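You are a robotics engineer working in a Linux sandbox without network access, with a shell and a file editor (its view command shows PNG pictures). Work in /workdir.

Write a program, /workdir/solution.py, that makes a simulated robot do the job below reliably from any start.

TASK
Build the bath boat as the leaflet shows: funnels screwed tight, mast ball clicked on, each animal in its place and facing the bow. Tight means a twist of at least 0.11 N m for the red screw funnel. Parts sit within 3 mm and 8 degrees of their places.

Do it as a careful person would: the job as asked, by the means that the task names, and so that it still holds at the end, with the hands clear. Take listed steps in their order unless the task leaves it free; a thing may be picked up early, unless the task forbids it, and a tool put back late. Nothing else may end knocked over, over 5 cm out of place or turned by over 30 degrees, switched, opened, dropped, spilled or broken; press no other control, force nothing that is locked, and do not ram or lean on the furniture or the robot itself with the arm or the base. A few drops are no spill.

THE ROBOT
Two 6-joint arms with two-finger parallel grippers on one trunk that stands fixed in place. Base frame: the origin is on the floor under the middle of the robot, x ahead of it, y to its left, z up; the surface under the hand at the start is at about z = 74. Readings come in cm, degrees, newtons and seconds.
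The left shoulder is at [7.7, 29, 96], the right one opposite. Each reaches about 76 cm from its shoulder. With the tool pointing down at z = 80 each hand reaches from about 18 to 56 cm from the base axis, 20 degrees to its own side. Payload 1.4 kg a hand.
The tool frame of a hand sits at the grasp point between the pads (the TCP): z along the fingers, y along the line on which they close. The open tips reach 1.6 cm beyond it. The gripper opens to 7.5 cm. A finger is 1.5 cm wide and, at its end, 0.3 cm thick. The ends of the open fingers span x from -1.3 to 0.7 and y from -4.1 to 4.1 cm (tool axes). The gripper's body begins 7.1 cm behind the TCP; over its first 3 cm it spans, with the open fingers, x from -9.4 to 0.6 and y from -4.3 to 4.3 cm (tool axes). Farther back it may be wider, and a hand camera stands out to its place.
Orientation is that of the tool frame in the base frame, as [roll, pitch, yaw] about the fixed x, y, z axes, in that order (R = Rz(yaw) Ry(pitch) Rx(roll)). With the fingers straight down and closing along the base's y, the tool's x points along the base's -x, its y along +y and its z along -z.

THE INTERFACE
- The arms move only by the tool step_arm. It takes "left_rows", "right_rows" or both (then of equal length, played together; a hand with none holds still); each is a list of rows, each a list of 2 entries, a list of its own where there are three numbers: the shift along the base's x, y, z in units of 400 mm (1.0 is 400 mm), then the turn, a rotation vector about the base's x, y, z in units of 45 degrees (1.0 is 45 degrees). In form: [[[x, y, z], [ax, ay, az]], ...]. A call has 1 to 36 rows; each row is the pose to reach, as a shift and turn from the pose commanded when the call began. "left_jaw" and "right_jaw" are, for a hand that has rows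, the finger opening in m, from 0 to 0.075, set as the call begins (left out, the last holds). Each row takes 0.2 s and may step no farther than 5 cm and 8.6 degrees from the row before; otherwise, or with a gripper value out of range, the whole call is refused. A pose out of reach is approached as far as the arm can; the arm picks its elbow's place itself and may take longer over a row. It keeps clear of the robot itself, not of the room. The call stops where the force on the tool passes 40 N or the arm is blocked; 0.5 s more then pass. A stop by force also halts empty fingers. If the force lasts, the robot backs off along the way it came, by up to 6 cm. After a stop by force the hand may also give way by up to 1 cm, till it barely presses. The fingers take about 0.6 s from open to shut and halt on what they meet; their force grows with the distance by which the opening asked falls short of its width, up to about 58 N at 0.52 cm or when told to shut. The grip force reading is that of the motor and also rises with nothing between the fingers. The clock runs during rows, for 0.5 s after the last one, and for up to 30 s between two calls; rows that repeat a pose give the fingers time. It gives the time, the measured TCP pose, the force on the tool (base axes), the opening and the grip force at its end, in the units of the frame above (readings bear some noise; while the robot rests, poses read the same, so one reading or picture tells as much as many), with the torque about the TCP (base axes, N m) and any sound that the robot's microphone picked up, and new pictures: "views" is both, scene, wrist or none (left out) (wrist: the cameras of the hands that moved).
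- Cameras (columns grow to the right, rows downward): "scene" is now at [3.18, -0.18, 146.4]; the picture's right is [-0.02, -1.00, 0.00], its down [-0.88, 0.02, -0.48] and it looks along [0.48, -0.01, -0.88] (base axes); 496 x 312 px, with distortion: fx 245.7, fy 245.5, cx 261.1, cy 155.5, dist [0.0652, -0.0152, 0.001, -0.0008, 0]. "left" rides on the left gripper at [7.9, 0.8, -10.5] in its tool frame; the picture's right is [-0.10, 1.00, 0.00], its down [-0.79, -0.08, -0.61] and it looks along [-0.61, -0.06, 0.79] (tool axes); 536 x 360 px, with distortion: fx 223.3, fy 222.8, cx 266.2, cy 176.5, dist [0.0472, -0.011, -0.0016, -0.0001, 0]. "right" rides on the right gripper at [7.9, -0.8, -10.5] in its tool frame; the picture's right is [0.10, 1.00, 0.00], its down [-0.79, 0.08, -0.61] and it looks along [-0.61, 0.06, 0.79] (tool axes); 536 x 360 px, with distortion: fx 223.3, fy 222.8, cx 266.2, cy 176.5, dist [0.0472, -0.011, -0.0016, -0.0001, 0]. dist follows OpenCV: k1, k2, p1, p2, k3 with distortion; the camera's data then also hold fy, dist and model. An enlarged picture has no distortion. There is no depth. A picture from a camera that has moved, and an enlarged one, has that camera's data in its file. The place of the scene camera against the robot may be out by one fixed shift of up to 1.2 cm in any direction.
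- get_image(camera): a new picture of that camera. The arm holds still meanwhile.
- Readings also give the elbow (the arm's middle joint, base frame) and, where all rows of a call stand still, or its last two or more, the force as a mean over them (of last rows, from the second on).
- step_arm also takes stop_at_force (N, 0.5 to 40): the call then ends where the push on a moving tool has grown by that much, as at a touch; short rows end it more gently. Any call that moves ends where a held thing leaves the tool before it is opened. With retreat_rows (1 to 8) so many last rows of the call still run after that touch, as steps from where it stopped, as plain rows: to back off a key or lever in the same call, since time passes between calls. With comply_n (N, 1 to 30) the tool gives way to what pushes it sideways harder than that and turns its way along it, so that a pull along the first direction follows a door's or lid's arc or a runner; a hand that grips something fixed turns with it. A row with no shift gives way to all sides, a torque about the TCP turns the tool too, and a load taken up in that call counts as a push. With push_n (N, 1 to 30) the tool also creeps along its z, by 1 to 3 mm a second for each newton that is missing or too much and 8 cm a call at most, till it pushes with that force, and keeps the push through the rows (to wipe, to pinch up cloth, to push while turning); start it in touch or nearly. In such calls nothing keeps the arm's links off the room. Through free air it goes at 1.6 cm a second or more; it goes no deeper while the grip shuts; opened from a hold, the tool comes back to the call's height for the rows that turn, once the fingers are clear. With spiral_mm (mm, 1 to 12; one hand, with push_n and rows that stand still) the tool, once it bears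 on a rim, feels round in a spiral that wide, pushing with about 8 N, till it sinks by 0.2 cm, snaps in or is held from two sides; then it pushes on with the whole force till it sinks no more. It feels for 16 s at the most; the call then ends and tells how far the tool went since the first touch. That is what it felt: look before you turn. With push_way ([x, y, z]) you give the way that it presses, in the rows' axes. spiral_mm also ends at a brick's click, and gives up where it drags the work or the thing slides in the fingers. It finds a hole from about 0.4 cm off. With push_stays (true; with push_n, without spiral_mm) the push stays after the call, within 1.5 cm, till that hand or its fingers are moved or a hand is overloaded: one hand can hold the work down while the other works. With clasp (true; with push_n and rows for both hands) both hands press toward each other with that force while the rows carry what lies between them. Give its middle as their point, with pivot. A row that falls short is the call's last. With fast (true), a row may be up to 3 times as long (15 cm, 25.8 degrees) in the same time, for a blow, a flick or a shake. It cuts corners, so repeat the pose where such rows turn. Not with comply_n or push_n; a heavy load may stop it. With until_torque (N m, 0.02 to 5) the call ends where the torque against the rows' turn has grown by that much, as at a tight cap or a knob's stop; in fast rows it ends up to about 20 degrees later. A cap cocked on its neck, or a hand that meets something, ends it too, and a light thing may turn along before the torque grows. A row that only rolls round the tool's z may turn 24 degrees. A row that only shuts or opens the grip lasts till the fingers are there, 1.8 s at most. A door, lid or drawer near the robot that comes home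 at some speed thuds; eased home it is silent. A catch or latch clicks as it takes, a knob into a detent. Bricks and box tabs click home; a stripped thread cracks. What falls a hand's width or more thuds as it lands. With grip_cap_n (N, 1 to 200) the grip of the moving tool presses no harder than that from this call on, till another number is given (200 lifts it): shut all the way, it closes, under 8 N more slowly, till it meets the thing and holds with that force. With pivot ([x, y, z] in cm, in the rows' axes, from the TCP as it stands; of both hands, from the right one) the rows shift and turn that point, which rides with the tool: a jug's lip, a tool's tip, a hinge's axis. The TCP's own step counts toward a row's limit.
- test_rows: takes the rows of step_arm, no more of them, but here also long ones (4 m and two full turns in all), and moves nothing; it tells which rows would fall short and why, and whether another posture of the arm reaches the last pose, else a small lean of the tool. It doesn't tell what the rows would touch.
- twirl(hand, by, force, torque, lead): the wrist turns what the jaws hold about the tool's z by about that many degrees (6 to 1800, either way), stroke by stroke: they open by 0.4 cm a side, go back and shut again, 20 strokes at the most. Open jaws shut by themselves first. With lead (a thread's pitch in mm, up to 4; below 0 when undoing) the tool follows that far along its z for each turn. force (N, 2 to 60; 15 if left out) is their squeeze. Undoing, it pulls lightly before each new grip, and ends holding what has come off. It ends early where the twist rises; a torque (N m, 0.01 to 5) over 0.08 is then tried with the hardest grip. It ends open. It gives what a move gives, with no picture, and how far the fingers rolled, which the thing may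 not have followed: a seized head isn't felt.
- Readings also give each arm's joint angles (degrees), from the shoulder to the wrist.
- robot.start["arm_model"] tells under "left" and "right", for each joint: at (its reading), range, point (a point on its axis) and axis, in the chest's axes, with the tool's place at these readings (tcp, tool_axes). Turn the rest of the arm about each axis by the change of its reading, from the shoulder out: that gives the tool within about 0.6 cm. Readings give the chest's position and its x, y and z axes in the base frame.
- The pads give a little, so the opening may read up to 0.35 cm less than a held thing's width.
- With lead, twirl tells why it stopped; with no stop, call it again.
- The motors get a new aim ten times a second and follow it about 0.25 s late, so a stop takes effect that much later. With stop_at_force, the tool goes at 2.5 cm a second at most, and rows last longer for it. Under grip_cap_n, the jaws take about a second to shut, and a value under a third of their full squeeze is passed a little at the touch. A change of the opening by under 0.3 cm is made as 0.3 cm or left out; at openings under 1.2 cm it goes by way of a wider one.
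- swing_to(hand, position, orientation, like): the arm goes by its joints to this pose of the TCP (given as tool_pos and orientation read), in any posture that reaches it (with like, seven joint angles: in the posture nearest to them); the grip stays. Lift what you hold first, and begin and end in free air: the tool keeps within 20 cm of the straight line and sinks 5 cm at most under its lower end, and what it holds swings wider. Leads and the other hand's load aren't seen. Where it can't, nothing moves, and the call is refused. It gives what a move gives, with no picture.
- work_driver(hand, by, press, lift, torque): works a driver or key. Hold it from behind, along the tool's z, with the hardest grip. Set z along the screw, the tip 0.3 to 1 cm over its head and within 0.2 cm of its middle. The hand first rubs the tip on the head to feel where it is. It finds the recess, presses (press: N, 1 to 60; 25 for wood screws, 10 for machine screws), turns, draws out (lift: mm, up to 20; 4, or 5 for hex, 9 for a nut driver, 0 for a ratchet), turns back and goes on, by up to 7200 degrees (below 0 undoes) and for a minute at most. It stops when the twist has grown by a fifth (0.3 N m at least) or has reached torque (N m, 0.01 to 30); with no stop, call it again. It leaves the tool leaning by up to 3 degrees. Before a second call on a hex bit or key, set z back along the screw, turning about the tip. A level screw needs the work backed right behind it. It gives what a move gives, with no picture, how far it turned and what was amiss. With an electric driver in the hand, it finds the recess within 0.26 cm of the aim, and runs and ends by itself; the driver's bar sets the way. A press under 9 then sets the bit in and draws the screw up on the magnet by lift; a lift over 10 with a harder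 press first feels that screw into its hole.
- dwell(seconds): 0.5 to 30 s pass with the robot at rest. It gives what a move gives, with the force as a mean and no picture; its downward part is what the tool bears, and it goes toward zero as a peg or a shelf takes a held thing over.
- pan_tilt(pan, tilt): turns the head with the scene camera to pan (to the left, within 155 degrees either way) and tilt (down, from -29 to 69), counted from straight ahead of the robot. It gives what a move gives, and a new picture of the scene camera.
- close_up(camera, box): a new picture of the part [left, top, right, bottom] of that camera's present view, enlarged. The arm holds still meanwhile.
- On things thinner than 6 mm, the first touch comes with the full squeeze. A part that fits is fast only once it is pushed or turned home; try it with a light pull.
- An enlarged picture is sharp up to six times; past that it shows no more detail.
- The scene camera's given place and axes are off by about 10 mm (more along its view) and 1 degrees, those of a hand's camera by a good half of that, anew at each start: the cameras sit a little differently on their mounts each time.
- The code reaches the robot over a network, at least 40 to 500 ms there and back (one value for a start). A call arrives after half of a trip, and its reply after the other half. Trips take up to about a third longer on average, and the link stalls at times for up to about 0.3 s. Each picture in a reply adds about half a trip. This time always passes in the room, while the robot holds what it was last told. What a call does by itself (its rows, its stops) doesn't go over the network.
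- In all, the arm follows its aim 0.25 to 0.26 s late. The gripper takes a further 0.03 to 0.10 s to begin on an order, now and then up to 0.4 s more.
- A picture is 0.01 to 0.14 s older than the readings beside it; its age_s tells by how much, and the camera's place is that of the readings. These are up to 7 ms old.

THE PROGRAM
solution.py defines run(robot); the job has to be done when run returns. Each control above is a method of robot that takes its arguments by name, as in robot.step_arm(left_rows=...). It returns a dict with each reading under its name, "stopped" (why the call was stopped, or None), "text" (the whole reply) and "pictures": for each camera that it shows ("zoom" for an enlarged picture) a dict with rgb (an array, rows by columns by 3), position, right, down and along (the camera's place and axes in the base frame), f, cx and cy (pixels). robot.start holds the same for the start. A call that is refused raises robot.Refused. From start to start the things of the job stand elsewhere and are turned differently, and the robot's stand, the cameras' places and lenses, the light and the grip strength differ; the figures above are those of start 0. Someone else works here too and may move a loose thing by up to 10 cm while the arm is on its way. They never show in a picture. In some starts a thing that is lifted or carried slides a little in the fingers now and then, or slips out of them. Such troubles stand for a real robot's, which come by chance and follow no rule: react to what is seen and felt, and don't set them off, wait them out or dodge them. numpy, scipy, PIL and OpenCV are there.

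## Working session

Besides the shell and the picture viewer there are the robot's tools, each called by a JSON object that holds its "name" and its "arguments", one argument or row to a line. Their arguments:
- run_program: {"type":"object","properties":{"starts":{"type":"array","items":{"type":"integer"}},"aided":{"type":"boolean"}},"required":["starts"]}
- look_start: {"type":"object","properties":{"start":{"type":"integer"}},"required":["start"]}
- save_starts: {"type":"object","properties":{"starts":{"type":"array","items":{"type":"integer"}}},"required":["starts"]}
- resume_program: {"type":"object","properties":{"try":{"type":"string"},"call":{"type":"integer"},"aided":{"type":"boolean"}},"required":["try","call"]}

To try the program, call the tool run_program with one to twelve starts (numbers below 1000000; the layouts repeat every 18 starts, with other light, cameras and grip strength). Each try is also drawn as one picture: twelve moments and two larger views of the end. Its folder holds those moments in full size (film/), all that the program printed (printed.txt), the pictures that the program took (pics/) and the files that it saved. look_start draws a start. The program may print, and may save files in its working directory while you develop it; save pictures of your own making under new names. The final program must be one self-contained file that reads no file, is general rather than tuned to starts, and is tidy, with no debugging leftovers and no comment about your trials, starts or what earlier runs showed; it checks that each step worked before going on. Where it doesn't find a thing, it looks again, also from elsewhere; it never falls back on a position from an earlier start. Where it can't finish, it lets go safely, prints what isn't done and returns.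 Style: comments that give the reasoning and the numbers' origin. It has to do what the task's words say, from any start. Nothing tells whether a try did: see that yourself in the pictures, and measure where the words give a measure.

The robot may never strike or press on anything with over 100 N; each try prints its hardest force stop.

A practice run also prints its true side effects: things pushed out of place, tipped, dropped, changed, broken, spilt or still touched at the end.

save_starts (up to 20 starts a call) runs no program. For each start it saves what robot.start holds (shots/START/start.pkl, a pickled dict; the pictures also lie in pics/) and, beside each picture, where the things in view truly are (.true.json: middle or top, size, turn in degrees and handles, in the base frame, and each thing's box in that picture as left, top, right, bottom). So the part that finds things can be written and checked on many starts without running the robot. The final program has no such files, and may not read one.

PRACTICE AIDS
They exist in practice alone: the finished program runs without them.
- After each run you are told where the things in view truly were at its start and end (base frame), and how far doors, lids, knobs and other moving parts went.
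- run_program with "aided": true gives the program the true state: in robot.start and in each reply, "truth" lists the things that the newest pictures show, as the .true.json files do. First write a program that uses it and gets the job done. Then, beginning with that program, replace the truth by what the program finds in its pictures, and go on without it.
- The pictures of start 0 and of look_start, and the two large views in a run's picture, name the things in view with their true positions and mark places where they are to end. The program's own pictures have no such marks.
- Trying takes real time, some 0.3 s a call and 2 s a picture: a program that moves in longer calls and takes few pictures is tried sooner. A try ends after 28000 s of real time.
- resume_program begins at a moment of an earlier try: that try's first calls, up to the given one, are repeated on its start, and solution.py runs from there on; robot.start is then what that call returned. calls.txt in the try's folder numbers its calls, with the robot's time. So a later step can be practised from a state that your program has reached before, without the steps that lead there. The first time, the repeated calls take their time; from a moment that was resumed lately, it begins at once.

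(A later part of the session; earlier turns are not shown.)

```bash
cd /workdir && cat src/50_room.py src/55_bench.py
```

```text
# --------------------------------------------------------------------------
# Keeping clear. The arm is a set of spheres. Everything else is a set of columns that rise
# from the table, so a pose that is clear can also be left straight upward.
# A column is a row of x, y, cos and sin of its yaw, top, half length, half width, corner radius.
# --------------------------------------------------------------------------

# The robot's own crossbar, its neck and the feet of its arms.
ROBOT_COLUMNS = np.array([(4, 0, 1, 0, 88, 14, 44, 1), (0, 0, 1, 0, 160, 7, 7, 7), (6, 30, 1, 0, 105, 7.2, 7.2, 7.2),
                          (6, -30, 1, 0, 105, 7.2, 7.2, 7.2)], np.float32)
# The robot stops its arms up to 6 cm before these spheres would meet, so they get that much more.
BERTH = 4.0


def hand_spheres():
    """Rows of x, y, z, radius and finger (1, -1, or 0 for the rest), with the fingers shut.
    The body's and the camera's spheres are half a centimetre oversize."""
    rows = []
    for z, count in ((1.42, 2), (0.9, 3), (0.3, 3), (-0.5, 3), (-1.4, 4), (-2.5, 4), (-3.9, 4), (-5.6, 4)):
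        back, front, inner, outer = [np.interp(z, FINGER[:, 0], column) for column in FINGER.T[1:]]
        thick = max((outer - inner) / 2, 0.16)
        for x, r in zip(np.linspace(front - thick, back + 0.2, count), np.linspace(thick, 0.2, count)):
            rows += [(x, side * (inner + r), z, r, side) for side in (1, -1)]
    rows += [(x, y, -8.7, 2.0, 0) for x in (-7.9, -5.5, -3.2, -0.9) for y in (-3.2, -1.1, 1.1, 3.2)]
    rows += [(-4.4, 0, z, r, 0) for z, r in ((-13, 3.9), (-18, 4.5), (-24, 5))]
    rows += [(x, 0, z, 1.5, 0) for x, z in ((1, -12.7), (3.3, -12.2), (5.6, -11.7))]
    rows += [(8.3, y, -12, 1.8, 0) for y in (0.9, -0.9)] + [(7.6, 0, -10.6, 1, 0)]
    return np.array(rows, np.float32)


HAND = hand_spheres()


def part_columns(part):
    T = part.T
    if lean_of(T) > 15:
        points = part.points()
        middle = (points.min(0) + points.max(0)) / 2
        r = np.linalg.norm(points[:, :2] - middle[:2], axis=1).max()
        return np.array([(middle[0], middle[1], 1, 0, points[:, 2].max(), r, r, r)], np.float32)
    blocks = part.kind.blocks
    tops = apply(T, blocks[:, [0, 1, 3]])
    return np.column_stack([tops[:, :2], np.tile(unit(T[:2, 0]), (len(blocks), 1)), tops[:, 2],
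                            blocks[:, 4:]]).astype(np.float32)


def hand_middles(T, opening):
    """The middles of the hand's spheres at many poses: poses x spheres x 3."""
    local = HAND[:, :3] + np.zeros((len(T), 1, 3))
    local[..., 1] += np.reshape(opening, (-1, 1)) * HAND[:, 4] / 2
    return local @ T[:, :3, :3].transpose(0, 2, 1) + T[:, None, :3, 3]


def arm_spheres(arm, q, opening, load=None):
    """Middles and radii of the hand, the forearm and a held part, at many postures."""
    true = q + arm.errors[:6]
    T, joints = arm.footing() @ arm.linkage.forward(true), apply(arm.footing(), arm.linkage.joints(true))
    forearm = joints[:, 2:3] + np.array([0.25, 0.5, 0.75])[:, None] * (joints[:, 1:2] - joints[:, 2:3])
    middles, radii = [hand_middles(T, opening), forearm], [HAND[:, 3], [5, 5, 5]]
    if load is not None:
        middles.append(apply(load.local, load.kind.points) @ T[:, :3, :3].transpose(0, 2, 1) + T[:, None, :3, 3])
        radii.append(np.full(len(load.kind.points), 0.1))
    return np.concatenate(middles, 1).astype(np.float32), np.concatenate(radii).astype(np.float32)


def arm_columns(arm, postures, berth=BERTH):
    """The other arm as an obstacle, in all of these postures."""
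    middles, radii = arm_spheres(arm, np.array(postures), arm.opening)
    radii[0] = 3   # stands for the fingers
    large = radii > 1.4
    middles, r = middles[:, large].reshape(-1, 3), np.tile(radii[large] + berth, len(postures))
    return np.column_stack([middles[:, :2], r * 0 + 1, r * 0, middles[:, 2] + r, r, r, r]).astype(np.float32)


def clearance(middles, radii, columns, horizon=3.0):
    """For each posture the least distance (cm) to a column, up to the horizon."""
    least = np.full(len(middles), horizon, np.float32)
    low, high = (middles - radii[:, None]).min(0), (middles + radii[:, None]).max(0)
    for x, y, c, s, top, long, wide, corner in columns:
        extent = math.hypot(long, wide) + horizon
        near = np.flatnonzero((low[:, 0] < x + extent) & (high[:, 0] > x - extent) & (low[:, 1] < y + extent)
                              & (high[:, 1] > y - extent) & (low[:, 2] < top + horizon))
        if len(near):
            dx, dy, dz = (middles[:, near] - np.float32([x, y, top])).transpose(2, 0, 1)
            u, v = np.abs(c * dx + s * dy) - (long - corner), np.abs(c * dy - s * dx) - (wide - corner)
            side = np.hypot(np.maximum(u, 0), np.maximum(v, 0)) + np.minimum(np.maximum(u, v), 0) - corner
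            d = np.hypot(np.maximum(side, 0), np.maximum(dz, 0)) + np.minimum(np.maximum(side, dz), 0)
            least = np.minimum(least, (d - radii[near]).min(1))
    return least


def over_table(middles, radii):
    return (middles[..., 2] - radii).min(1) - TABLE


def lifted(arm, q, rise):
    """The posture that much higher; at the edge of the reach it draws in as it rises."""
    linkage = arm.linkage
    poses = np.tile(raised(linkage.forward(q), rise), (100, 1, 1))
    poses[:, :3, 3] -= np.outer(np.arange(100) * 0.15, turns(2, q[0])[:, 0])
    options = linkage.backward(poses)
    bent = options[:, 2] > min(q[2] - 1e-3, math.radians(18))
    return np.clip(options[bent.argmax() if bent.any() else -1],
                   np.minimum(linkage.LOW, q), np.maximum(linkage.HIGH, q))


def route(arm, goal, columns, wanted=2.5):
    """A way to the goal: up, across by the joints, and down. The lowest way that keeps the
    wanted distance (cm) is taken. Gives the distance that it keeps, and its corners."""

    def room(a, b, n):
        middles, radii = arm_spheres(arm, np.linspace(a, b, n), arm.opening, arm.held)
        return np.minimum(clearance(middles, radii, columns, wanted + 1), over_table(middles, radii))

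    def climbs(q):
        """Postures above an end; on the way up nothing may come nearer than it is there."""
        found, least = [(0, q)], min(room(q, q, 1)[0], wanted / 2) - 0.35
        for rise in (2, 4, 7, 10, 13, 16, 20, 24):
            top = lifted(arm, q, rise)
            if room(found[-1][1], top, 4).min() < least:
                break
            found.append((rise, top))
        return found

    ups, downs = climbs(arm.target), climbs(goal)
    best = (-np.inf, None)
    for i, k in sorted(np.ndindex(len(ups), len(downs)), key=lambda pair: ups[pair[0]][0] + downs[pair[1]][0]):
        spare = room(ups[i][1], downs[k][1], 36).min()
        if spare > best[0] + 0.1:
            best = spare, [top for _, top in ups[1:i + 1] + downs[k::-1]]
        if spare >= wanted:
            break
    return best
# --------------------------------------------------------------------------
# The workplace: arms, cameras and parts, and how they are measured against each other
# --------------------------------------------------------------------------

PLAY = np.radians([0.12, 0.08, 0.08, 0.12, 0.15, 0.15])   # of each joint, left over after calibration


class Bench:
    def __init__(self, robot):
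        self.robot = robot
        self.arms = [Arm(robot, 'left'), Arm(robot, 'right')]
        for arm in self.arms:
            arm.eye = Eye(robot, arm.side, arm.camera, robot.start['pictures'][arm.side])
        self.kinds = all_kinds()
        self.parts = [Part(name, self.kinds[name]) for name in list(self.kinds) + ['funnel', 'buoy']]
        self.hull, self.deck = self.parts[:2]
        self.walls = np.zeros((0, 8), np.float32)
        self.head = self.first_seen = self.site = None
        self.boat_moved = False
        self.observer = None   # the free arm, while its camera watches the other at work
        self.random = np.random.default_rng(0)   # for sampling poses; a second attempt gets new ones
        self.front = None   # the table reaches at least this near, since parts stood there

    def other(self, arm):
        return self.arms[arm is self.arms[0]]

    def arm_things(self):
        return [thing for arm in self.arms for thing in [arm.hand, arm.forearm] + arm.fingers]

    def scenery(self):
        return self.arm_things() + [part for part in self.parts if part.known]

    def columns(self, arm, without=(), other_arm=True, berth=BERTH):
        """Everything that is in this arm's way."""
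        parts = [part for part in self.parts if part.known and part is not arm.held and part not in without]
        return np.vstack([ROBOT_COLUMNS, self.walls] + [part_columns(part) for part in parts]
                         + ([arm_columns(self.other(arm), [self.other(arm).q], berth)] if other_arm else []))

    def room(self, arm, columns):
        return clearance(*arm_spheres(arm, arm.target[None], arm.opening, arm.held), columns)[0]

    def go(self, arm, q, wanted=2.5):
        if np.abs(q - arm.target).max() < 1e-3:
            return
        for berth in (BERTH, 0):   # arms that are close already can't keep the full berth
            room, corners = route(arm, q, self.columns(arm, berth=berth), wanted)
            if room > 0.4:
                self.observer = None
                return arm.travel(corners, 2.2 if arm.held else 3.2)
        raise Trouble(f'the {arm.side} arm has no clear way')

    def park(self, arm):
        """Beside the table's near corner, where the arm hides nothing."""
        other = self.other(arm)
        if self.room(arm, arm_columns(other, [other.q])) < 1.5:   # first straight away from the other arm
            self.go(arm, arm.target + (0.15 * arm.sign, 0, 0, 0, 0, 0))
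        self.go(arm, arm.linkage.backward(hand_pose((22, 46 * arm.sign, 98), 45 * arm.sign, 15)))

    def hand_doubt(self, arm, scale=1.0):
        J = arm.jacobian(arm.q) * PLAY
        return scale ** 2 * (J @ J.T + spread(0.03, 0.05))

    def survey(self):
        """Look over the table with the head's camera for all parts whose places aren't known."""
        self.walls = survey(self.head, self.parts, self.arm_things()).walls(self.scenery())

    # ---- calibration ----

    def set_up(self):
        """The hands are centimetres from where they are read, and the cameras sit askew. All of
        that is measured first, with the deck and the hull as landmarks."""
        for tilt in (55, 52, 58, 55):
            try:
                self.first_look(tilt)
                return self.calibrate()
            except SETBACKS as trouble:
                trace('TROUBLE', trouble)
                reason = trouble
        raise Failure(reason)

    def first_look(self, tilt):
        for arm in self.arms:
            self.park(arm)
        for part in self.parts:
            part.known = False
        data = self.robot.pan_tilt(pan=0, tilt=tilt)['pictures']['scene']
        self.head = Eye(self.robot, 'scene', Frame(camera_pose(data)), data)
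        self.survey()
        if not (self.hull.known and self.deck.known):
            raise Trouble("the hull or the deck isn't to be seen")
        self.first_seen = [self.deck.local, self.hull.local]

    def calibrate(self):
        sightings = []
        for arm in self.arms:
            for number, q in enumerate(self.viewpoints(arm)):
                self.go(arm, q, 4)
                arm.stroke(arm.modelled(q))
                if number == 0:
                    self.find_mount(arm)
                sightings += self.sight_landmarks(arm, first=not any(s[0] is arm for s in sightings))
                self.adjust(sightings)
            self.park(arm)
        if min(sum(s[0] is arm for s in sightings) for arm in self.arms) < 3:
            raise Trouble("a hand's camera didn't recognise the deck")
        self.align_head()
        for part in self.parts[2:]:   # the calibrated camera tells the small parts apart far better
            part.known = False
        self.survey()
        self.front = min(part.points()[:, 0].min() for part in self.parts if part.known and not part.kind.grey)

    def viewpoints(self, arm, count=7):
        """Postures, as unlike as may be, with the deck or the hull in the part of the picture
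        that the fingers leave free."""
        random, columns = self.random, self.columns(arm)
        found = []
        for number in range(1500):
            landmark = self.deck if number % 3 else self.hull
            camera = hand_pose((0, 0, 0), arm.sign * random.uniform(-140, 50), random.uniform(-5, 45)) \
                @ pose(R=about('x', random.uniform(-15, 15))) @ arm.nominal_mount
            sight = camera[:3, :3] @ unit(np.array([0, -0.27, 1]))
            camera[:3, 3] = apply(landmark.T, landmark.kind.middle) - sight * random.uniform(22, 30)
            q = arm.linkage.backward(camera @ inverse(arm.nominal_mount))
            if arm.linkage.margin(q) > 6 and q[2] > 0.45 and sight[2] < -0.7:
                found.append((q, landmark is self.deck))
        q = np.array([entry[0] for entry in found])
        middles, radii = arm_spheres(arm, q, 7.5)
        clear = (clearance(middles, radii, columns, 6) > 5) & (over_table(middles, radii) > 9)
        of_deck = np.array([entry[1] for entry in found])[clear]
        q = q[clear]
        weights = np.array([2, 2, 1.5, 0.7, 0.7, 0.5])
        chosen = [q[of_deck][np.argmin(np.abs(q[of_deck] - np.median(q[of_deck], 0)) @ weights)]]
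        while len(chosen) < count:
            chosen.append(q[np.argmax(np.min([np.linalg.norm((q - c) * weights, axis=1) for c in chosen], 0))])
        return chosen[:1] + sorted(chosen[1:], key=lambda posture: posture[5])

    def find_mount(self, arm):
        """Where the camera sits on the hand, from the outlines of the hand's own fingers."""
        views = []
        for opening in (2.0, 7.5):
            arm.set_jaws(opening, 5)
            fingers = [Frame(finger.local, shape=finger.shape) for finger in arm.fingers]
            views.append((arm.eye.whole(), arm.eye.zoom([apply(arm.hand.T, (-1, y, 0)) for y in (-5, 5)]), fingers))
        body = Frame(np.eye(4), shape=arm.hand.shape)
        mount = Frame(arm.nominal_mount)
        for whole, close, _ in views:
            whole.frame = close.frame = mount
        best = None
        for start in (0, -0.6, 0.6):   # along the fingers the fit has false minima
            mount.local = shifted(arm.nominal_mount, (0, 0, start))
            Fit({mount: spread(0.6, 0.01)}, [(view[:1], view[2], [body]) for view in views], (1.3, 1, 0.7, 0.45, 0.3))
            fit = Fit({mount: spread(0.3, 0.3)}, [(view[:2], view[2], [body]) for view in views], (0.2, 0.1, 0.05))
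            support = np.mean([fit.support(finger)[0] for view in views for finger in view[2]])
            trace('mount', arm, fit, mount, support)
            if best is None or support > best[0]:
                best = support, mount.local
        arm.camera.local = best[1]

    def sight_landmarks(self, arm, first):
        """The deck's and the hull's poses in the hand's axes, with their doubts."""
        picture, scenery, landmarks = arm.eye.whole(), self.scenery(), [self.deck, self.hull]
        if first:
            truth = self.deck.local
            results = seek(picture, self.deck, scenery, 6, range(-12, 13, 3), 0.25)
            if not results:
                return []
            arm.hand.local = truth @ inverse(results[0][1]) @ arm.hand.local
            Fit({arm.hand: spread(1, 4)}, [([picture], landmarks[:1], scenery)], (2.6, 1.8, 1.1, 0.7))
        else:
            Fit({arm.hand: self.hand_doubt(arm, 4)}, [([picture], landmarks, scenery)], (1.6, 0.9))
        seen = []
        for landmark in landmarks:
            probe, others = Frame(landmark.T, shape=landmark.shape), [it for it in scenery if it is not landmark]
            fit = Fit({probe: spread(1, 3)}, [([picture], [probe], others)], (0.9, 0.45, 0.2), 400)
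            support, count = fit.support(probe)
            trace('landmark', arm, fit, landmark, support, count)
            if support > 0.55 and count > 120:
                seen.append((landmark, inverse(arm.hand.T) @ probe.T, fit.doubt(probe) * 2 + spread(0.01, 0.03)))
        return [(arm, arm.q, seen)] if seen else []

    def adjust(self, sightings):
        """Least squares for both arms' errors and the places of the two landmarks."""
        landmarks, flat, m = [self.deck, self.hull], [0, 1, 5], len(Arm.ERROR_SPREAD)
        prior = np.concatenate([Arm.ERROR_SPREAD] * 2 + [(1.2, 1.2, 0.015)] * 2)
        for _ in range(4):
            now = np.concatenate([arm.errors - Arm.USUAL_ERRORS for arm in self.arms]
                                 + [difference(a.local, b)[flat] for a, b in zip(landmarks, self.first_seen)])
            H, g, misses = np.diag(prior ** -2.0), -now / prior ** 2, []
            for arm, q, seen in sightings:
                hand, n = arm.modelled(q), 6 * len(seen)
                r, J, C = np.zeros(n), np.zeros((n, len(prior))), np.zeros((n, n))
                columns = m * self.arms.index(arm) + np.arange(m)
                for k, (landmark, relative, doubt) in enumerate(seen):
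                    rows, T = slice(6 * k, 6 * k + 6), hand @ relative
                    r[rows], C[rows, rows] = difference(landmark.T, T), doubt
                    J[rows, columns] = arm.error_jacobian(q, T[:3, 3])
                    J[rows, 2 * m + 3 * landmarks.index(landmark) + np.arange(3)] = -np.eye(6)[:, flat]
                play = J[:, columns[:6]] * PLAY
                W = np.linalg.inv(C + play @ play.T)
                misses.append(r @ W @ r / n)
                W /= 1 + misses[-1] / 4   # a bad sighting counts less
                H, g = H + J.T @ W @ J, g + J.T @ W @ r
            step = np.linalg.solve(H, g)
            for arm, change in zip(self.arms, step[:2 * m].reshape(2, m)):
                arm.errors = arm.errors + change
            for landmark, change in zip(landmarks, step[2 * m:].reshape(2, 3)):
                landmark.local = nudged(landmark.local, np.eye(6)[:, flat] @ change)
        for arm in self.arms:
            arm.update_frames()
        trace('adjust', self, misses)

    def align_head(self):
        """Fits the head's camera to the landmarks."""
        camera, landmarks = self.head.frame, [self.deck, self.hull]
        camera.local = self.deck.local @ inverse(self.first_seen[0]) @ camera.local
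        picture = self.head.zoom(np.vstack([part.points() for part in landmarks]), 2)
        fit = Fit({camera: spread(1, 1)}, [([picture], landmarks, self.scenery())], (1.4, 0.7, 0.3, 0.2), 500)
        trace('head', self, fit, camera.local)
        if min(fit.support(landmark)[0] for landmark in landmarks) < 0.4:
            raise Trouble('the deck or the hull has been moved')
```

```bash
cd /workdir && for r in runs/*_start7 runs/*_start25 runs/*_start43 runs/*_start61 runs/*_start79; do echo == $r; grep -h "buoy" $r/log.txt 2>/dev/null | grep -E "grip|TROUBLE|refind|come down|FAILED" | cut -c1-200 | head -12; done
```

```text
== runs/010_start7
== runs/023_start7
== runs/027_start25
 866 1478 refind buoy 0.70 [-0.19 -0.15  0.  ] [ 0. -0. -0.] 0.00
 870 1486 grip buoy right 2.62 tilt 12.00 miss [-0.09  0.01  0.08] width 3.75 3.36 [ 24.  54.  67.  70.   4. -23.]
 907 1551 refind buoy 0.05 [ 4.15 -4.16  0.  ] [-0.  0.  0.] 0.00
 907 1551 TROUBLE the buoy isn't where it was
 914 1559 TROUBLE the buoy is out of reach
 916 1559 TROUBLE the buoy is out of reach
 918 1559 TROUBLE the buoy is out of reach
 920 1559 TROUBLE the buoy is out of reach
 922 1559 TROUBLE the buoy is out of reach
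 922 1559 FAILED buoy the buoy is out of reach
== runs/029_start25
 907 1548 refind buoy 0.67 [-0.19 -0.19  0.  ] [ 0. -0.  0.] 0.00
 911 1556 grip buoy right 2.57 tilt 12.00 miss [0.05 0.07 0.  ] width 3.75 3.52 [ 26.  52.  71.  67.   7. -36.]
 943 1601 TROUBLE the buoy is out of reach
 947 1611 TROUBLE the buoy is out of reach
 949 1611 TROUBLE the buoy is out of reach
 951 1611 TROUBLE the buoy is out of reach
 953 1611 TROUBLE the buoy is out of reach
 955 1611 TROUBLE the buoy is out of reach
 957 1611 TROUBLE the buoy is out of reach
 959 1611 TROUBLE the buoy is out of reach
 961 1611 TROUBLE the buoy is out of reach
 961 1611 FAILED the buoy is out of reach
== runs/031_start43
 902 1830 refind buoy 0.68 [-0.07 -0.12  0.  ] [ 0. -0. -0.] 0.00
 906 1840 grip buoy right 2.74 tilt 12.00 miss [ 0.01  0.01 -0.05] width 3.75 3.36 [ 24.  54.  67.  70.   4. -23.]
 938 1896 TROUBLE the buoy is out of reach
 945 1904 TROUBLE the buoy is out of reach
 953 1918 TROUBLE the buoy is out of reach
 963 1935 TROUBLE the buoy is out of reach
 973 1952 TROUBLE the buoy is out of reach
 983 1970 TROUBLE the buoy is out of reach
 993 1989 TROUBLE the buoy is out of reach
1002 2007 TROUBLE the buoy is out of reach
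1012 2024 TROUBLE the buoy is out of reach
1012 2024 FAILED the buoy is out of reach
== runs/032_start61
 862 1378 refind buoy 0.67 [ 0.09 -0.    0.  ] [-0.  0.  0.] 0.00
 865 1384 come down buoy [ 0.08 -0.07  0.06]
 866 1385 grip buoy right 2.50 tilt 12.00 miss [ 0.05 -0.08  0.07] width 3.75 3.45 [  8.  36. 102.  40. -11.  96.]
 908 1447 refind buoy 0.56 [ 0.91 -0.5  -0.  ] [-0.  0. -0.] 0.00
 912 1452 refind buoy 0.02 [ 4.34  0.19 -0.  ] [-0.  0. -0.] 0.00
 912 1452 TROUBLE the buoy isn't where it was
 922 1470 refind buoy 0.47 [0.08 0.1  0.  ] [ 0. -0. -0.] 0.00
 925 1476 come down buoy [0.11 0.12 0.16]
 926 1478 grip buoy right 5.09 tilt 54.00 miss [ 0.22 -0.05 -0.03] width 3.75 3.49 [23. 82. 22. 22. -5. -6.]
 943 1508 refind buoy 0.72 [-0.77  0.18  0.  ] [-0. -0.  0.] 0.00
 946 1514 come down buoy [-0.2   0.01 -0.2 ]
 947 1516 grip buoy right 3.07 tilt 12.00 miss [-0.15  0.05 -0.24] width 3.75 3.34 [-17.  64.  44.  82.   1.  -4.]
== runs/032_start79
 951 1574 refind buoy 0.67 [-0.27 -0.19  0.  ] [ 0. -0. -0.] 0.00
 954 1580 come down buoy [-0.21 -0.19 -0.14]
 955 1582 come down buoy [-0.03 -0.17  0.17]
 956 1584 grip buoy right 2.97 tilt 12.00 miss [-0.19  0.06  0.13] width 3.75 3.48 [ 27.  52.  70.  67.   7. -35.]
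 993 1652 refind buoy 0.59 [ 0.17 -0.33  0.  ] [-0. -0.  0.] 0.00
 996 1658 come down buoy [-0.05  0.02 -0.04]
 997 1660 grip buoy left 10.29 tilt 54.00 miss [-0.06 -0.01  0.02] width 3.75 0.00 [-22.  85.  17.  27.  -6.  -8.]
 998 1662 TROUBLE the fingers missed the buoy
1006 1686 refind buoy 0.36 [ 3.49 -1.17 -0.  ] [-0.  0.  0.] 0.00
1006 1686 TROUBLE the buoy is out of reach
1009 1692 TROUBLE the buoy is out of reach
1014 1692 TROUBLE the buoy is out of reach
```

```bash
cd /workdir && cat src/10_geom.py | sed -n 1,124p
```

```text
"""Builds the bath boat as its leaflet shows.

The parts fit each other to a millimetre, while the hands are read centimetres wrong and move
in jerks. So nothing is done by the readings alone:

- Every part has a mesh, whose edges are fitted to the pictures to tell where it is.
- The deck and the hull first serve as landmarks to calibrate both arms and all three cameras.
- For each part a planner picks the arm and the grip that suit both its place on the table
  and its seat. If none does, the part is put down on the way and taken anew.
- One hand brings the part while the other's camera watches from the side. The part is measured
  against its seat before it goes in, when it has entered, and after it has been let go.
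- Whatever doesn't turn out as expected raises Trouble. The hands then back off, what is lost
  is looked for, and the step is taken again.

Lengths are in cm, in the robot's base frame.
"""

import collections
import contextlib
import copy
import itertools
import math

import cv2
import numpy as np
from scipy.linalg import block_diag

cv2.setNumThreads(1)

TABLE = 74.0   # height of the table top in the base frame (cm)


# --------------------------------------------------------------------------
# Poses: 4 x 4 matrices in cm. Angles given as numbers are degrees.
# --------------------------------------------------------------------------

def rotation(vector):
    return cv2.Rodrigues(np.asarray(vector, float))[0]


def rotation_vector(R):
    v = 0.5 * np.array([R[2, 1] - R[1, 2], R[0, 2] - R[2, 0], R[1, 0] - R[0, 1]])
    sine, cosine = math.sqrt(v @ v), 0.5 * (R[0, 0] + R[1, 1] + R[2, 2] - 1)
    if cosine < -0.99:
        return cv2.Rodrigues(np.ascontiguousarray(R))[0].ravel()
    return v * (math.atan2(sine, cosine) / sine if sine > 1e-9 else 1.0)


def about(axis, degrees):
    return rotation(np.eye(3)['xyz'.index(axis)] * math.radians(degrees))


def pose(p=(0, 0, 0), R=None):
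    T = np.eye(4)
    T[:3, 3] = p
    if R is not None:
        T[:3, :3] = R
    return T


def upright(x, y, z, yaw=0.0):
    return pose((x, y, z), about('z', yaw))


def inverse(T):
    return pose(-T[:3, :3].T @ T[:3, 3], T[:3, :3].T)


def apply(T, points):
    return np.asarray(points, float) @ T[:3, :3].T + T[:3, 3]


def shifted(T, d):
    return pose(T[:3, 3] + d, T[:3, :3])


def raised(T, dz):
    return shifted(T, (0, 0, dz))


def difference(A, B):
    """Shift (cm) and turn (rad) that take pose B to pose A, in their common axes."""
    return np.concatenate([A[:3, 3] - B[:3, 3], rotation_vector(A[:3, :3] @ B[:3, :3].T)])


def nudged(T, d):
    return pose(T[:3, 3] + d[:3], rotation(d[3:]) @ T[:3, :3])


def between(A, B, share):
    return nudged(A, difference(B, A) * share)


def yaw_of(T):
    return math.degrees(math.atan2(T[1, 0], T[0, 0]))


def lean_of(T):
    return math.degrees(math.acos(min(1.0, max(-1.0, T[2, 2]))))


def slant_of(hands):
    """Degrees by which the fingers are off straight down, for an array of poses."""
    return np.degrees(np.arccos(np.clip(-hands[..., 2, 2], -1, 1)))


def wrapped(degrees, period=360.0):
    return (degrees + period / 2) % period - period / 2


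def length(v):
    return float(np.linalg.norm(v))


def unit(v):
    return v / np.maximum(np.linalg.norm(v, axis=-1, keepdims=True), 1e-12)


def hand_pose(p, yaw=0.0, tilt=0.0):
    """Fingers down, closing level. At yaw 0 the camera is on the robot's side; a positive
    tilt swings the fingertips away from the camera, which adds reach."""
    return pose(p, about('z', yaw) @ about('y', -tilt) @ np.diag([-1.0, 1.0, -1.0]))
```

```bash
cd /workdir && cat src/42_eyes.py
```

```text
class Eye:
    """One of the three cameras; frame is where it truly is."""

    def __init__(self, robot, name, frame, data):
        self.robot, self.name, self.frame = robot, name, frame
        self.balance = colour_balance(data['rgb'])
        self.lens = Picture(data, frame, self.balance)
        self.k1, self.k2 = data['dist'][:2] if data.get('dist') is not None else (0, 0)

    def whole(self):
        return Picture(self.robot.get_image(camera=self.name)['pictures'][self.name], self.frame, self.balance)

    def zoom(self, points, margin=0.5):
        """An enlarged picture of the points and of margin (cm) around them."""
        lens = self.lens
        X = apply(inverse(self.frame.T), points)
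        ideal = np.clip(lens.pixels(X) - lens.centre, -1.5 * lens.f, 1.5 * lens.f)
        r2 = np.sum(ideal ** 2, 1, keepdims=True) / lens.f ** 2
        pixels = np.clip(lens.centre + ideal * (1 + self.k1 * r2 + self.k2 * r2 ** 2), 0, lens.size)
        pad = margin * lens.f / max(np.median(X[:, 2]), 5)
        low, high = pixels.min(0) - pad, pixels.max(0) + pad
        size = lens.size * np.clip(((high - low) / lens.size).max(), 1 / 6, 1)   # sharp up to six times
        corner = np.clip((low + high - size) / 2, 0, lens.size - size)
        box = [round(float(v), 1) for v in (*corner, *(corner + size))]
        return Picture(self.robot.close_up(camera=self.name, box=box)['pictures']['zoom'], self.frame, self.balance)


class Part(Frame):
    """A part of the boat. known: its place has been seen. done: it sits on the boat."""

    def __init__(self, name, kind):
        super().__init__(np.eye(4), shape=kind.shape)
        self.name, self.kind, self.known, self.done = name, kind, False, False
        self.support = self.home = None   # what it goes on, and its seat there
        self.share = 0.0   # how well the head last saw its colours where it stands

    def attach(self, parent):
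        self.local, self.parent = self.T if parent is None else inverse(parent.T) @ self.T, parent

    def points(self):
        return apply(self.T, self.kind.points)

    def doubt(self):
        """It is to be looked for anew, with less trust in what is seen here from afar."""
        self.attach(None)
        self.known = False
        self.kind.doubted.append(self.T[:2, 3].copy())


def on_table(shift, turn):
    """The doubt of something that stands flat on the table."""
    return spread((shift, shift, 0.01), (0.05, 0.05, turn))


def colour_share(picture, thing, others):
    """How much of what should be seen of the thing has its colours and stands out from the ground."""
    outline = picture.project(apply(thing.T, thing.shape.vertices))
    axes = np.linspace(np.maximum(outline.min(0) - 4, 0), np.minimum(outline.max(0) + 4, picture.size - 1), 28).T
    grid = np.stack(np.meshgrid(*axes), -1).reshape(-1, 2)
    index, depth, paint, owner = cast(picture, [thing] + [other for other in others if other is not thing], grid)
    paints = nearest_paint(len(grid), index, depth, np.where(owner == 0, paint, PAINT['any']))
    ground = paints == PAINT['table']
    seen = ~ground & (paints != PAINT['any'])
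    if seen.sum() < 8:
        return 0.0
    features = colour_features(picture.colours(grid[None])[0])
    match = paint_match(features[seen], paints[seen])
    if ground.sum() > 8:
        match *= np.clip(np.linalg.norm(features[seen] - np.median(features[ground], 0), axis=1) / 0.15, 0, 1)
    return float(match.mean())


def standing(T):
    return lean_of(T) < 20


def recognise(picture, part, others, radius, turn=180, camera_doubts=None, starts=None):
    """Seeks a loose part within radius (cm) and turn (degrees) of where it is thought to be, or
    of each of the starts. Leaves it at the best place and gives that place's merit, 0 to 1."""
    kind = part.kind
    step = 5 if kind.radius > 10 else 10 if kind.radius > 2.7 else 20
    best, results, tried = (0.0, {part: part.local}), [], []
    for part.local in starts or [part.local]:
        half = min(turn, kind.symmetry / 2 if standing(part.T) else 180)
        yaws = np.arange(-half, half + 1, step) if half > ROUND / 2 else [0]
        results += seek(picture, part, others, radius, yaws, max(0.12, kind.radius / 35))
    for score, T in sorted(results, key=lambda result: -result[0]):
        if len(tried) == (8 if starts else 3) or tried and score < 0.75 * tried[0][0]:
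            break
        if all(length(difference(T @ same, other)[3:]) > math.radians(2 * step)
               for _, other in tried for same in kind.turns):
            tried.append((score, T))
            part.local, reach = T, max(0.25, kind.radius / 18)
            doubt = on_table(1, 0.01 if kind.symmetry == ROUND else 10)
            if not standing(T):
                doubt = about_point(spread((1, 1, 0.1), (6, 6, 10)), -T[:3, :3] @ kind.middle)
            doubts = {part: doubt, **(camera_doubts or {})}
            fit = Fit(doubts, [([picture], [part], others)], (reach, reach / 2.5), 90)
            support, count = fit.support(part)
            merit = support * min(1, count / 30) * math.sqrt(colour_share(picture, part, others))
            merit *= 1 if standing(T) else 0.9   # some look the same either way up
            best = max(best, (merit, {frame: frame.local for frame in doubts}), key=lambda entry: entry[0])
            fit.undo()
    for frame, local in best[1].items():
        frame.local = local
    return best[0]


def square_up(picture, part, others):
    """From above, only the faint edges of its square peg tell how an animal's body is turned.
    They stand out from the grain once the steps are summed along each edge."""
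    start, shape, scores = part.local, part.shape, {}
    straight = shape.sharp & (np.linalg.norm(np.diff(shape.vertices[shape.edges], axis=1)[:, 0], axis=1) > 0.6)
    shifts = np.stack(np.meshgrid(*[np.arange(-4, 5)] * 2), -1).reshape(-1, 1, 2)
    for yaw in range(-45, 45, 3):
        part.local = start @ upright(0, 0, 0, yaw)
        outline = Outline(picture, part, [part] + [other for other in others if other is not part])
        members = outline.edge[:, None] == np.flatnonzero(straight)
        a, b = [np.log(picture.colours(outline.found + shifts + side * outline.normal).sum(-1) + 24)
                for side in (1.5, -1.5)]
        counts = members.sum(0)
        scores[yaw] = (np.tanh(np.abs((a - b) @ members) / (counts + 3) / 0.15) @ counts).max() / (counts.sum() + 40)
    part.local = start @ upright(0, 0, 0, max(scores, key=scores.get))


def visible(lens, camera, points, things):
    """Which of the points a camera would see from that pose."""
    picture, X = copy.copy(lens), apply(inverse(camera), points)
    picture.frame = Frame(camera)
    index, depth, _, _ = cast(picture, things, picture.pixels(X))
    inside = ((picture.pixels(X) > 0) & (picture.pixels(X) < picture.size)).all(1)
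    return inside & ~np.isin(np.arange(len(X)), index[depth < X[index, 2] - 0.3])


class Plan:
    """The table from straight above, put together from pictures; rows run along x."""

    CELL, NEAR, FAR, SIDE = 0.25, 16, 88, 64

    def __init__(self, pictures):
        self.picture = pictures[0]
        x, y = np.meshgrid(np.arange(self.NEAR, self.FAR, self.CELL), np.arange(-self.SIDE, self.SIDE, self.CELL),
                           indexing='ij')
        self.points = np.stack([x, y, np.full(x.shape, TABLE + 1)], -1)
        self.rgb, self.seen = np.zeros(x.shape + (3,), np.float32), np.zeros(x.shape, bool)
        for picture in pictures:
            pixels = picture.project(self.points)
            inside = ((pixels > 1) & (pixels < picture.size - 2)).all(-1)
            self.rgb[inside] = picture.colours(pixels)[inside]
            self.seen |= inside
        self.table = np.median(self.rgb[self.seen], 0)
        self.features = colour_features(self.rgb)
        change = self.features - colour_features(self.table)
        self.lightness, self.chroma = change[..., 0], np.hypot(change[..., 1], change[..., 2])

    def disc(self, radius):
        return cv2.getStructuringElement(cv2.MORPH_ELLIPSE, (2 * int(radius / self.CELL) + 1,) * 2)

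    def cover(self, things):
        """The cells that these things hide, or that no picture shows."""
        mask = np.zeros(self.seen.shape, np.uint8)
        for thing in things:
            pixels = self.picture.project(apply(thing.T, thing.shape.vertices))
            cells = (self.picture.on_plane(pixels, TABLE + 1)[:, 1::-1] - (-self.SIDE, self.NEAR)) / self.CELL
            cv2.fillConvexPoly(mask, cv2.convexHull(np.clip(cells, -5000, 5000).astype(np.int32)), 1)
        return (cv2.dilate(mask, self.disc(0.5)) > 0) | ~self.seen

    def closed(self, mask, radius):
        return cv2.morphologyEx(mask.astype(np.uint8), cv2.MORPH_CLOSE, self.disc(radius))

    def foreign(self, things):
        """Cells that are plainly not table; darker ones may be shadows."""
        return self.closed(((self.lightness > 0.13) | (self.chroma > 0.08)) & ~self.cover(things), 1)

    def beyond(self, things):
        """The leaflet and the floor: foreign patches far wider than any loose part."""
        return cv2.morphologyEx(self.foreign(things), cv2.MORPH_OPEN, self.disc(7))

    def patches(self, mask, least):
        """Middles and inner radii of the patches whose inner radius is at least that (cm)."""
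        depth = cv2.GaussianBlur(cv2.distanceTransform(mask, cv2.DIST_L2, 5) * self.CELL, (0, 0), 4 * least)
        peaks = np.argwhere((depth > least) & (depth == cv2.dilate(depth, self.disc(1))))
        found = []
        for cell in sorted(map(tuple, peaks), key=lambda cell: -depth[cell]):
            if all(length(self.points[cell] - point) > 1.3 * size + 1 for point, size in found):
                found.append((self.points[cell], depth[cell]))
        return found

    def spots(self, things, kinds):
        """For each patch that none of the things explains, the kinds whose size and colours it has."""
        free = ~self.cover(things)
        coloured = (self.chroma > 0.11) & free
        if min(kind.radius for kind in kinds) > 10:
            searches = [(self.closed(coloured, 1.3), 2.5, kinds)]
        else:
            free &= self.beyond(things) == 0
            plain = np.where(free & ~coloured, self.lightness, 0)
            ground = cv2.medianBlur((plain * 200 + 128).clip(0, 255).astype(np.uint8), 55) / 200 - 0.64
            pale = free & ~coloured & (plain > ground + 0.075) & (ground < 0.08)
            searches = [(self.closed(coloured & free, 0.8), 0.33, [kind for kind in kinds if not kind.grey]),
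                        (self.closed(pale, 0.8), 0.5, [kind for kind in kinds if kind.grey])]
        for mask, least, sought in searches:
            for spot, size in self.patches(mask, least):
                near = self.features[np.linalg.norm(self.points - spot, axis=-1) < max(size, 0.8)]
                yield spot, [kind for kind in sought if 0.3 * kind.girth < size < 1.6 * kind.girth + 0.4 and np.mean(
                    np.max([paint_match(near, paint) for paint in kind.paints], 0) > 0.4) > 0.3]

    def walls(self, things):
        """The leaflet as a row of upright blocks, 30 cm high; floor beside the table is none."""
        mask = self.foreign(things) & cv2.dilate(self.beyond(things), self.disc(5))
        blocks = []
        for first in range(0, mask.shape[1], 12):
            rows = np.flatnonzero(mask[:, first:first + 12].sum(1) > 3)
            if len(rows) and self.points[rows[0], first, 0] > 45:
                x, y = self.points[rows[0], first, :2]
                blocks.append((x + 10, y + 1.5, 1, 0, TABLE + 30, 10.5, 1.5, 0))
        return np.array(blocks, np.float32).reshape(-1, 8)


def survey(eye, parts, scenery):
    """Finds the parts whose places aren't known, the two large ones first. Gives the plan."""
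    plan = Plan([eye.zoom([(x, y, TABLE) for x in (Plan.NEAR, Plan.FAR) for y in (-2 * side, side * Plan.SIDE)])
                 for side in (1, -1)])
    for large in (True, False):
        wanted = [part for part in parts if not part.known and (part.kind.radius > 10) == large]
        others = scenery + [part for part in parts if part.known]
        candidates = []
        sample = {part.kind: part for part in wanted}
        for spot, kinds in plan.spots(others, list(sample)) if wanted else []:
            picture = eye.zoom([spot], 22 if large else 11) if kinds else None
            for kind in kinds:
                part = sample[kind]
                at = picture.on_plane(picture.project(spot), TABLE + kind.bulk)
                part.parent, part.local = None, upright(at[0], at[1], TABLE)
                merit = recognise(picture, part, others, 1.5 + kind.radius / 3)
                merit -= 0.25 * sum(length(part.T[:2, 3] - place) < 3 for place in kind.doubted)
                candidates.append((merit, part.name, part.local, colour_share(picture, part, others)))
        taken = []
        for merit, name, T, share in sorted(candidates, key=lambda candidate: -candidate[0]):
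            part = next((part for part in wanted if part.name == name and not part.known), None)
            # The large two can't be mistaken, but fit badly as long as the camera isn't calibrated.
            if part and merit > (0.15 if large else 0.4) and all(
                    length(T[:3, 3] - other.T[:3, 3]) > other.kind.girth + 1 for other in taken):
                part.local, part.known, part.share = T, True, share
                taken.append(part)
        trace('survey', candidates, parts, plan)
    return plan
```

```bash
cd /workdir && cat tools/ed.py tools/build.py tools/sum.sh tools/at.sh tools/v.py tools/ck.py; cat tools/t47.py
```

```text
def sub(f,a,b):
    f='/workdir/src/'+f; s=open(f).read(); assert s.count(a)>=1,(f,a); open(f,'w').write(s.replace(a,b))
def cut(f,a,b,new):
    f='/workdir/src/'+f; s=open(f).read(); i=s.index(a); k=s.index(b,i) if b else len(s); open(f,'w').write(s[:i]+new+s[k:])
import sys,glob
# usage: build.py [extra dev files...]; only= prefix list
parts=sorted(glob.glob('/workdir/src/[0-9][0-9]_*.py'))
args=sys.argv[1:]
if args and args[0].startswith('upto'): parts=[p for p in parts if int(p.split('/')[-1][:2])<=int(args[0][4:])]; args=args[1:]
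open('/workdir/solution.py','w').write('\n\n\n'.join(open(p).read().strip('\n') for p in parts+args)+'\n')
#!/bin/bash
# sum.sh RUN : one-line-per-step summary of all starts of a run
for d in /workdir/runs/$1_*; do echo "## $d"; python - $d <<'P'
import sys,re
L=open(sys.argv[1]+'/log.txt').read().split('\n'); out=[]; cur=None
for l in L:
    w=l.split()
    if '=====' in l: cur=[' '.join(w[4:]),0,0,[]]; out.append(cur)
    elif cur is None: continue
    elif len(w)>2 and w[2]=='try': cur[1]+=1
    elif len(w)>2 and w[2]=='stopover': cur[2]+=1
    elif 'TROUBLE' in l or 'FAILED' in l and 0 or 'Error' in l or 'REPLY' in l: cur[3].append('@'+w[0]+' '+' '.join(w[3:] if 'Error' not in l else w)[:90])
print('; '.join('%s%s%s%s'%(n,' t%d'%t if t>1 else '',' s%d'%s if s else '',' '+str(e) if e else '') for n,t,s,e in out if t>1 or s or e), '| last:',out[-1][0] if out else '',L[-2] if len(L)>1 else '')
P
done
#!/bin/bash
# at.sh RUN_startK FROM TO : log lines between two call numbers
awk -v a=$2 -v b=$3 '$1+0>=a && $1+0<=b' /workdir/runs/$1/log.txt | grep -v "${4:- load \| attempt \|CHECKP\|survey \[\]  MISSING \[\]}" | sed "s/ drift .*//; s/ \+/ /g; s/'//g" | cut -c1-150
# v.py RUN name1 name2 ... : stack overlay pictures into pics/a.png
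import cv2,numpy as np,glob,sys
d=glob.glob('/workdir/runs/%s*'%sys.argv[1])[0] if '/' not in sys.argv[1] else sys.argv[1]
ims=[cv2.imread(sorted(glob.glob(f'{d}/fits/*{n}*')+glob.glob(f'{d}/pics/{n}*.png')+glob.glob(f'{d}/film/{n}*.png'))[-1]) for n in sys.argv[2:]]
rows=[[]]
for i in ims:
    if sum(x.shape[1] for x in rows[-1])+i.shape[1]>2200: rows.append([])
    rows[-1].append(i)
rows=[np.hstack([np.pad(x,((0,max(y.shape[0] for y in r)-x.shape[0]),(0,0),(0,0))) for x in r]) for r in rows if r]
w=max(r.shape[1] for r in rows)
cv2.imwrite('/workdir/pics/a.png',np.vstack([np.pad(r,((0,0),(0,w-r.shape[1]),(0,0))) for r in rows]))
# B=load('runs/029_start36/ck18.pkl') : bench from a checkpoint, no robot
from replay import *
def load(path):
    path=os.path.join('/workdir',path); st=pickle.load(open(path,'rb')); st['args']=[]; st['kw']={}
    B=bench(os.path.dirname(path),st)[0]; return B
def named(B,n): return [p for p in B.parts if p.name==n and not p.done]
from ck import *
for f in ('runs/029_start25/ck11.pkl','runs/031_start43/ck11.pkl'):
    B=load(f)
    for p in B.parts:
        if not p.done and p.known and p.T[0,3]>60:
            c,arm,t,k=B.best_grip(p,dict.fromkeys(B.arms,0)); T=p.T@p.kind.turns[t]@p.kind.approaches[k]
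            print(f,p.name,p.T[:2,3],c,arm.side,'%.0f'%slant_of(T),p.kind.costs[k],np.degrees(arm.posture(T)).round(),arm.errors[8:11])
            base=p.local; way=unit(np.append((p.T[:3,3]-arm.linkage.base)[:2],0))
            for d in np.arange(0,3,.1):
                p.local=shifted(base,way*d)
                if B.best_grip(p,dict.fromkeys(B.arms,0))[0]==np.inf: print('  spare',d); break
            p.local=base
```

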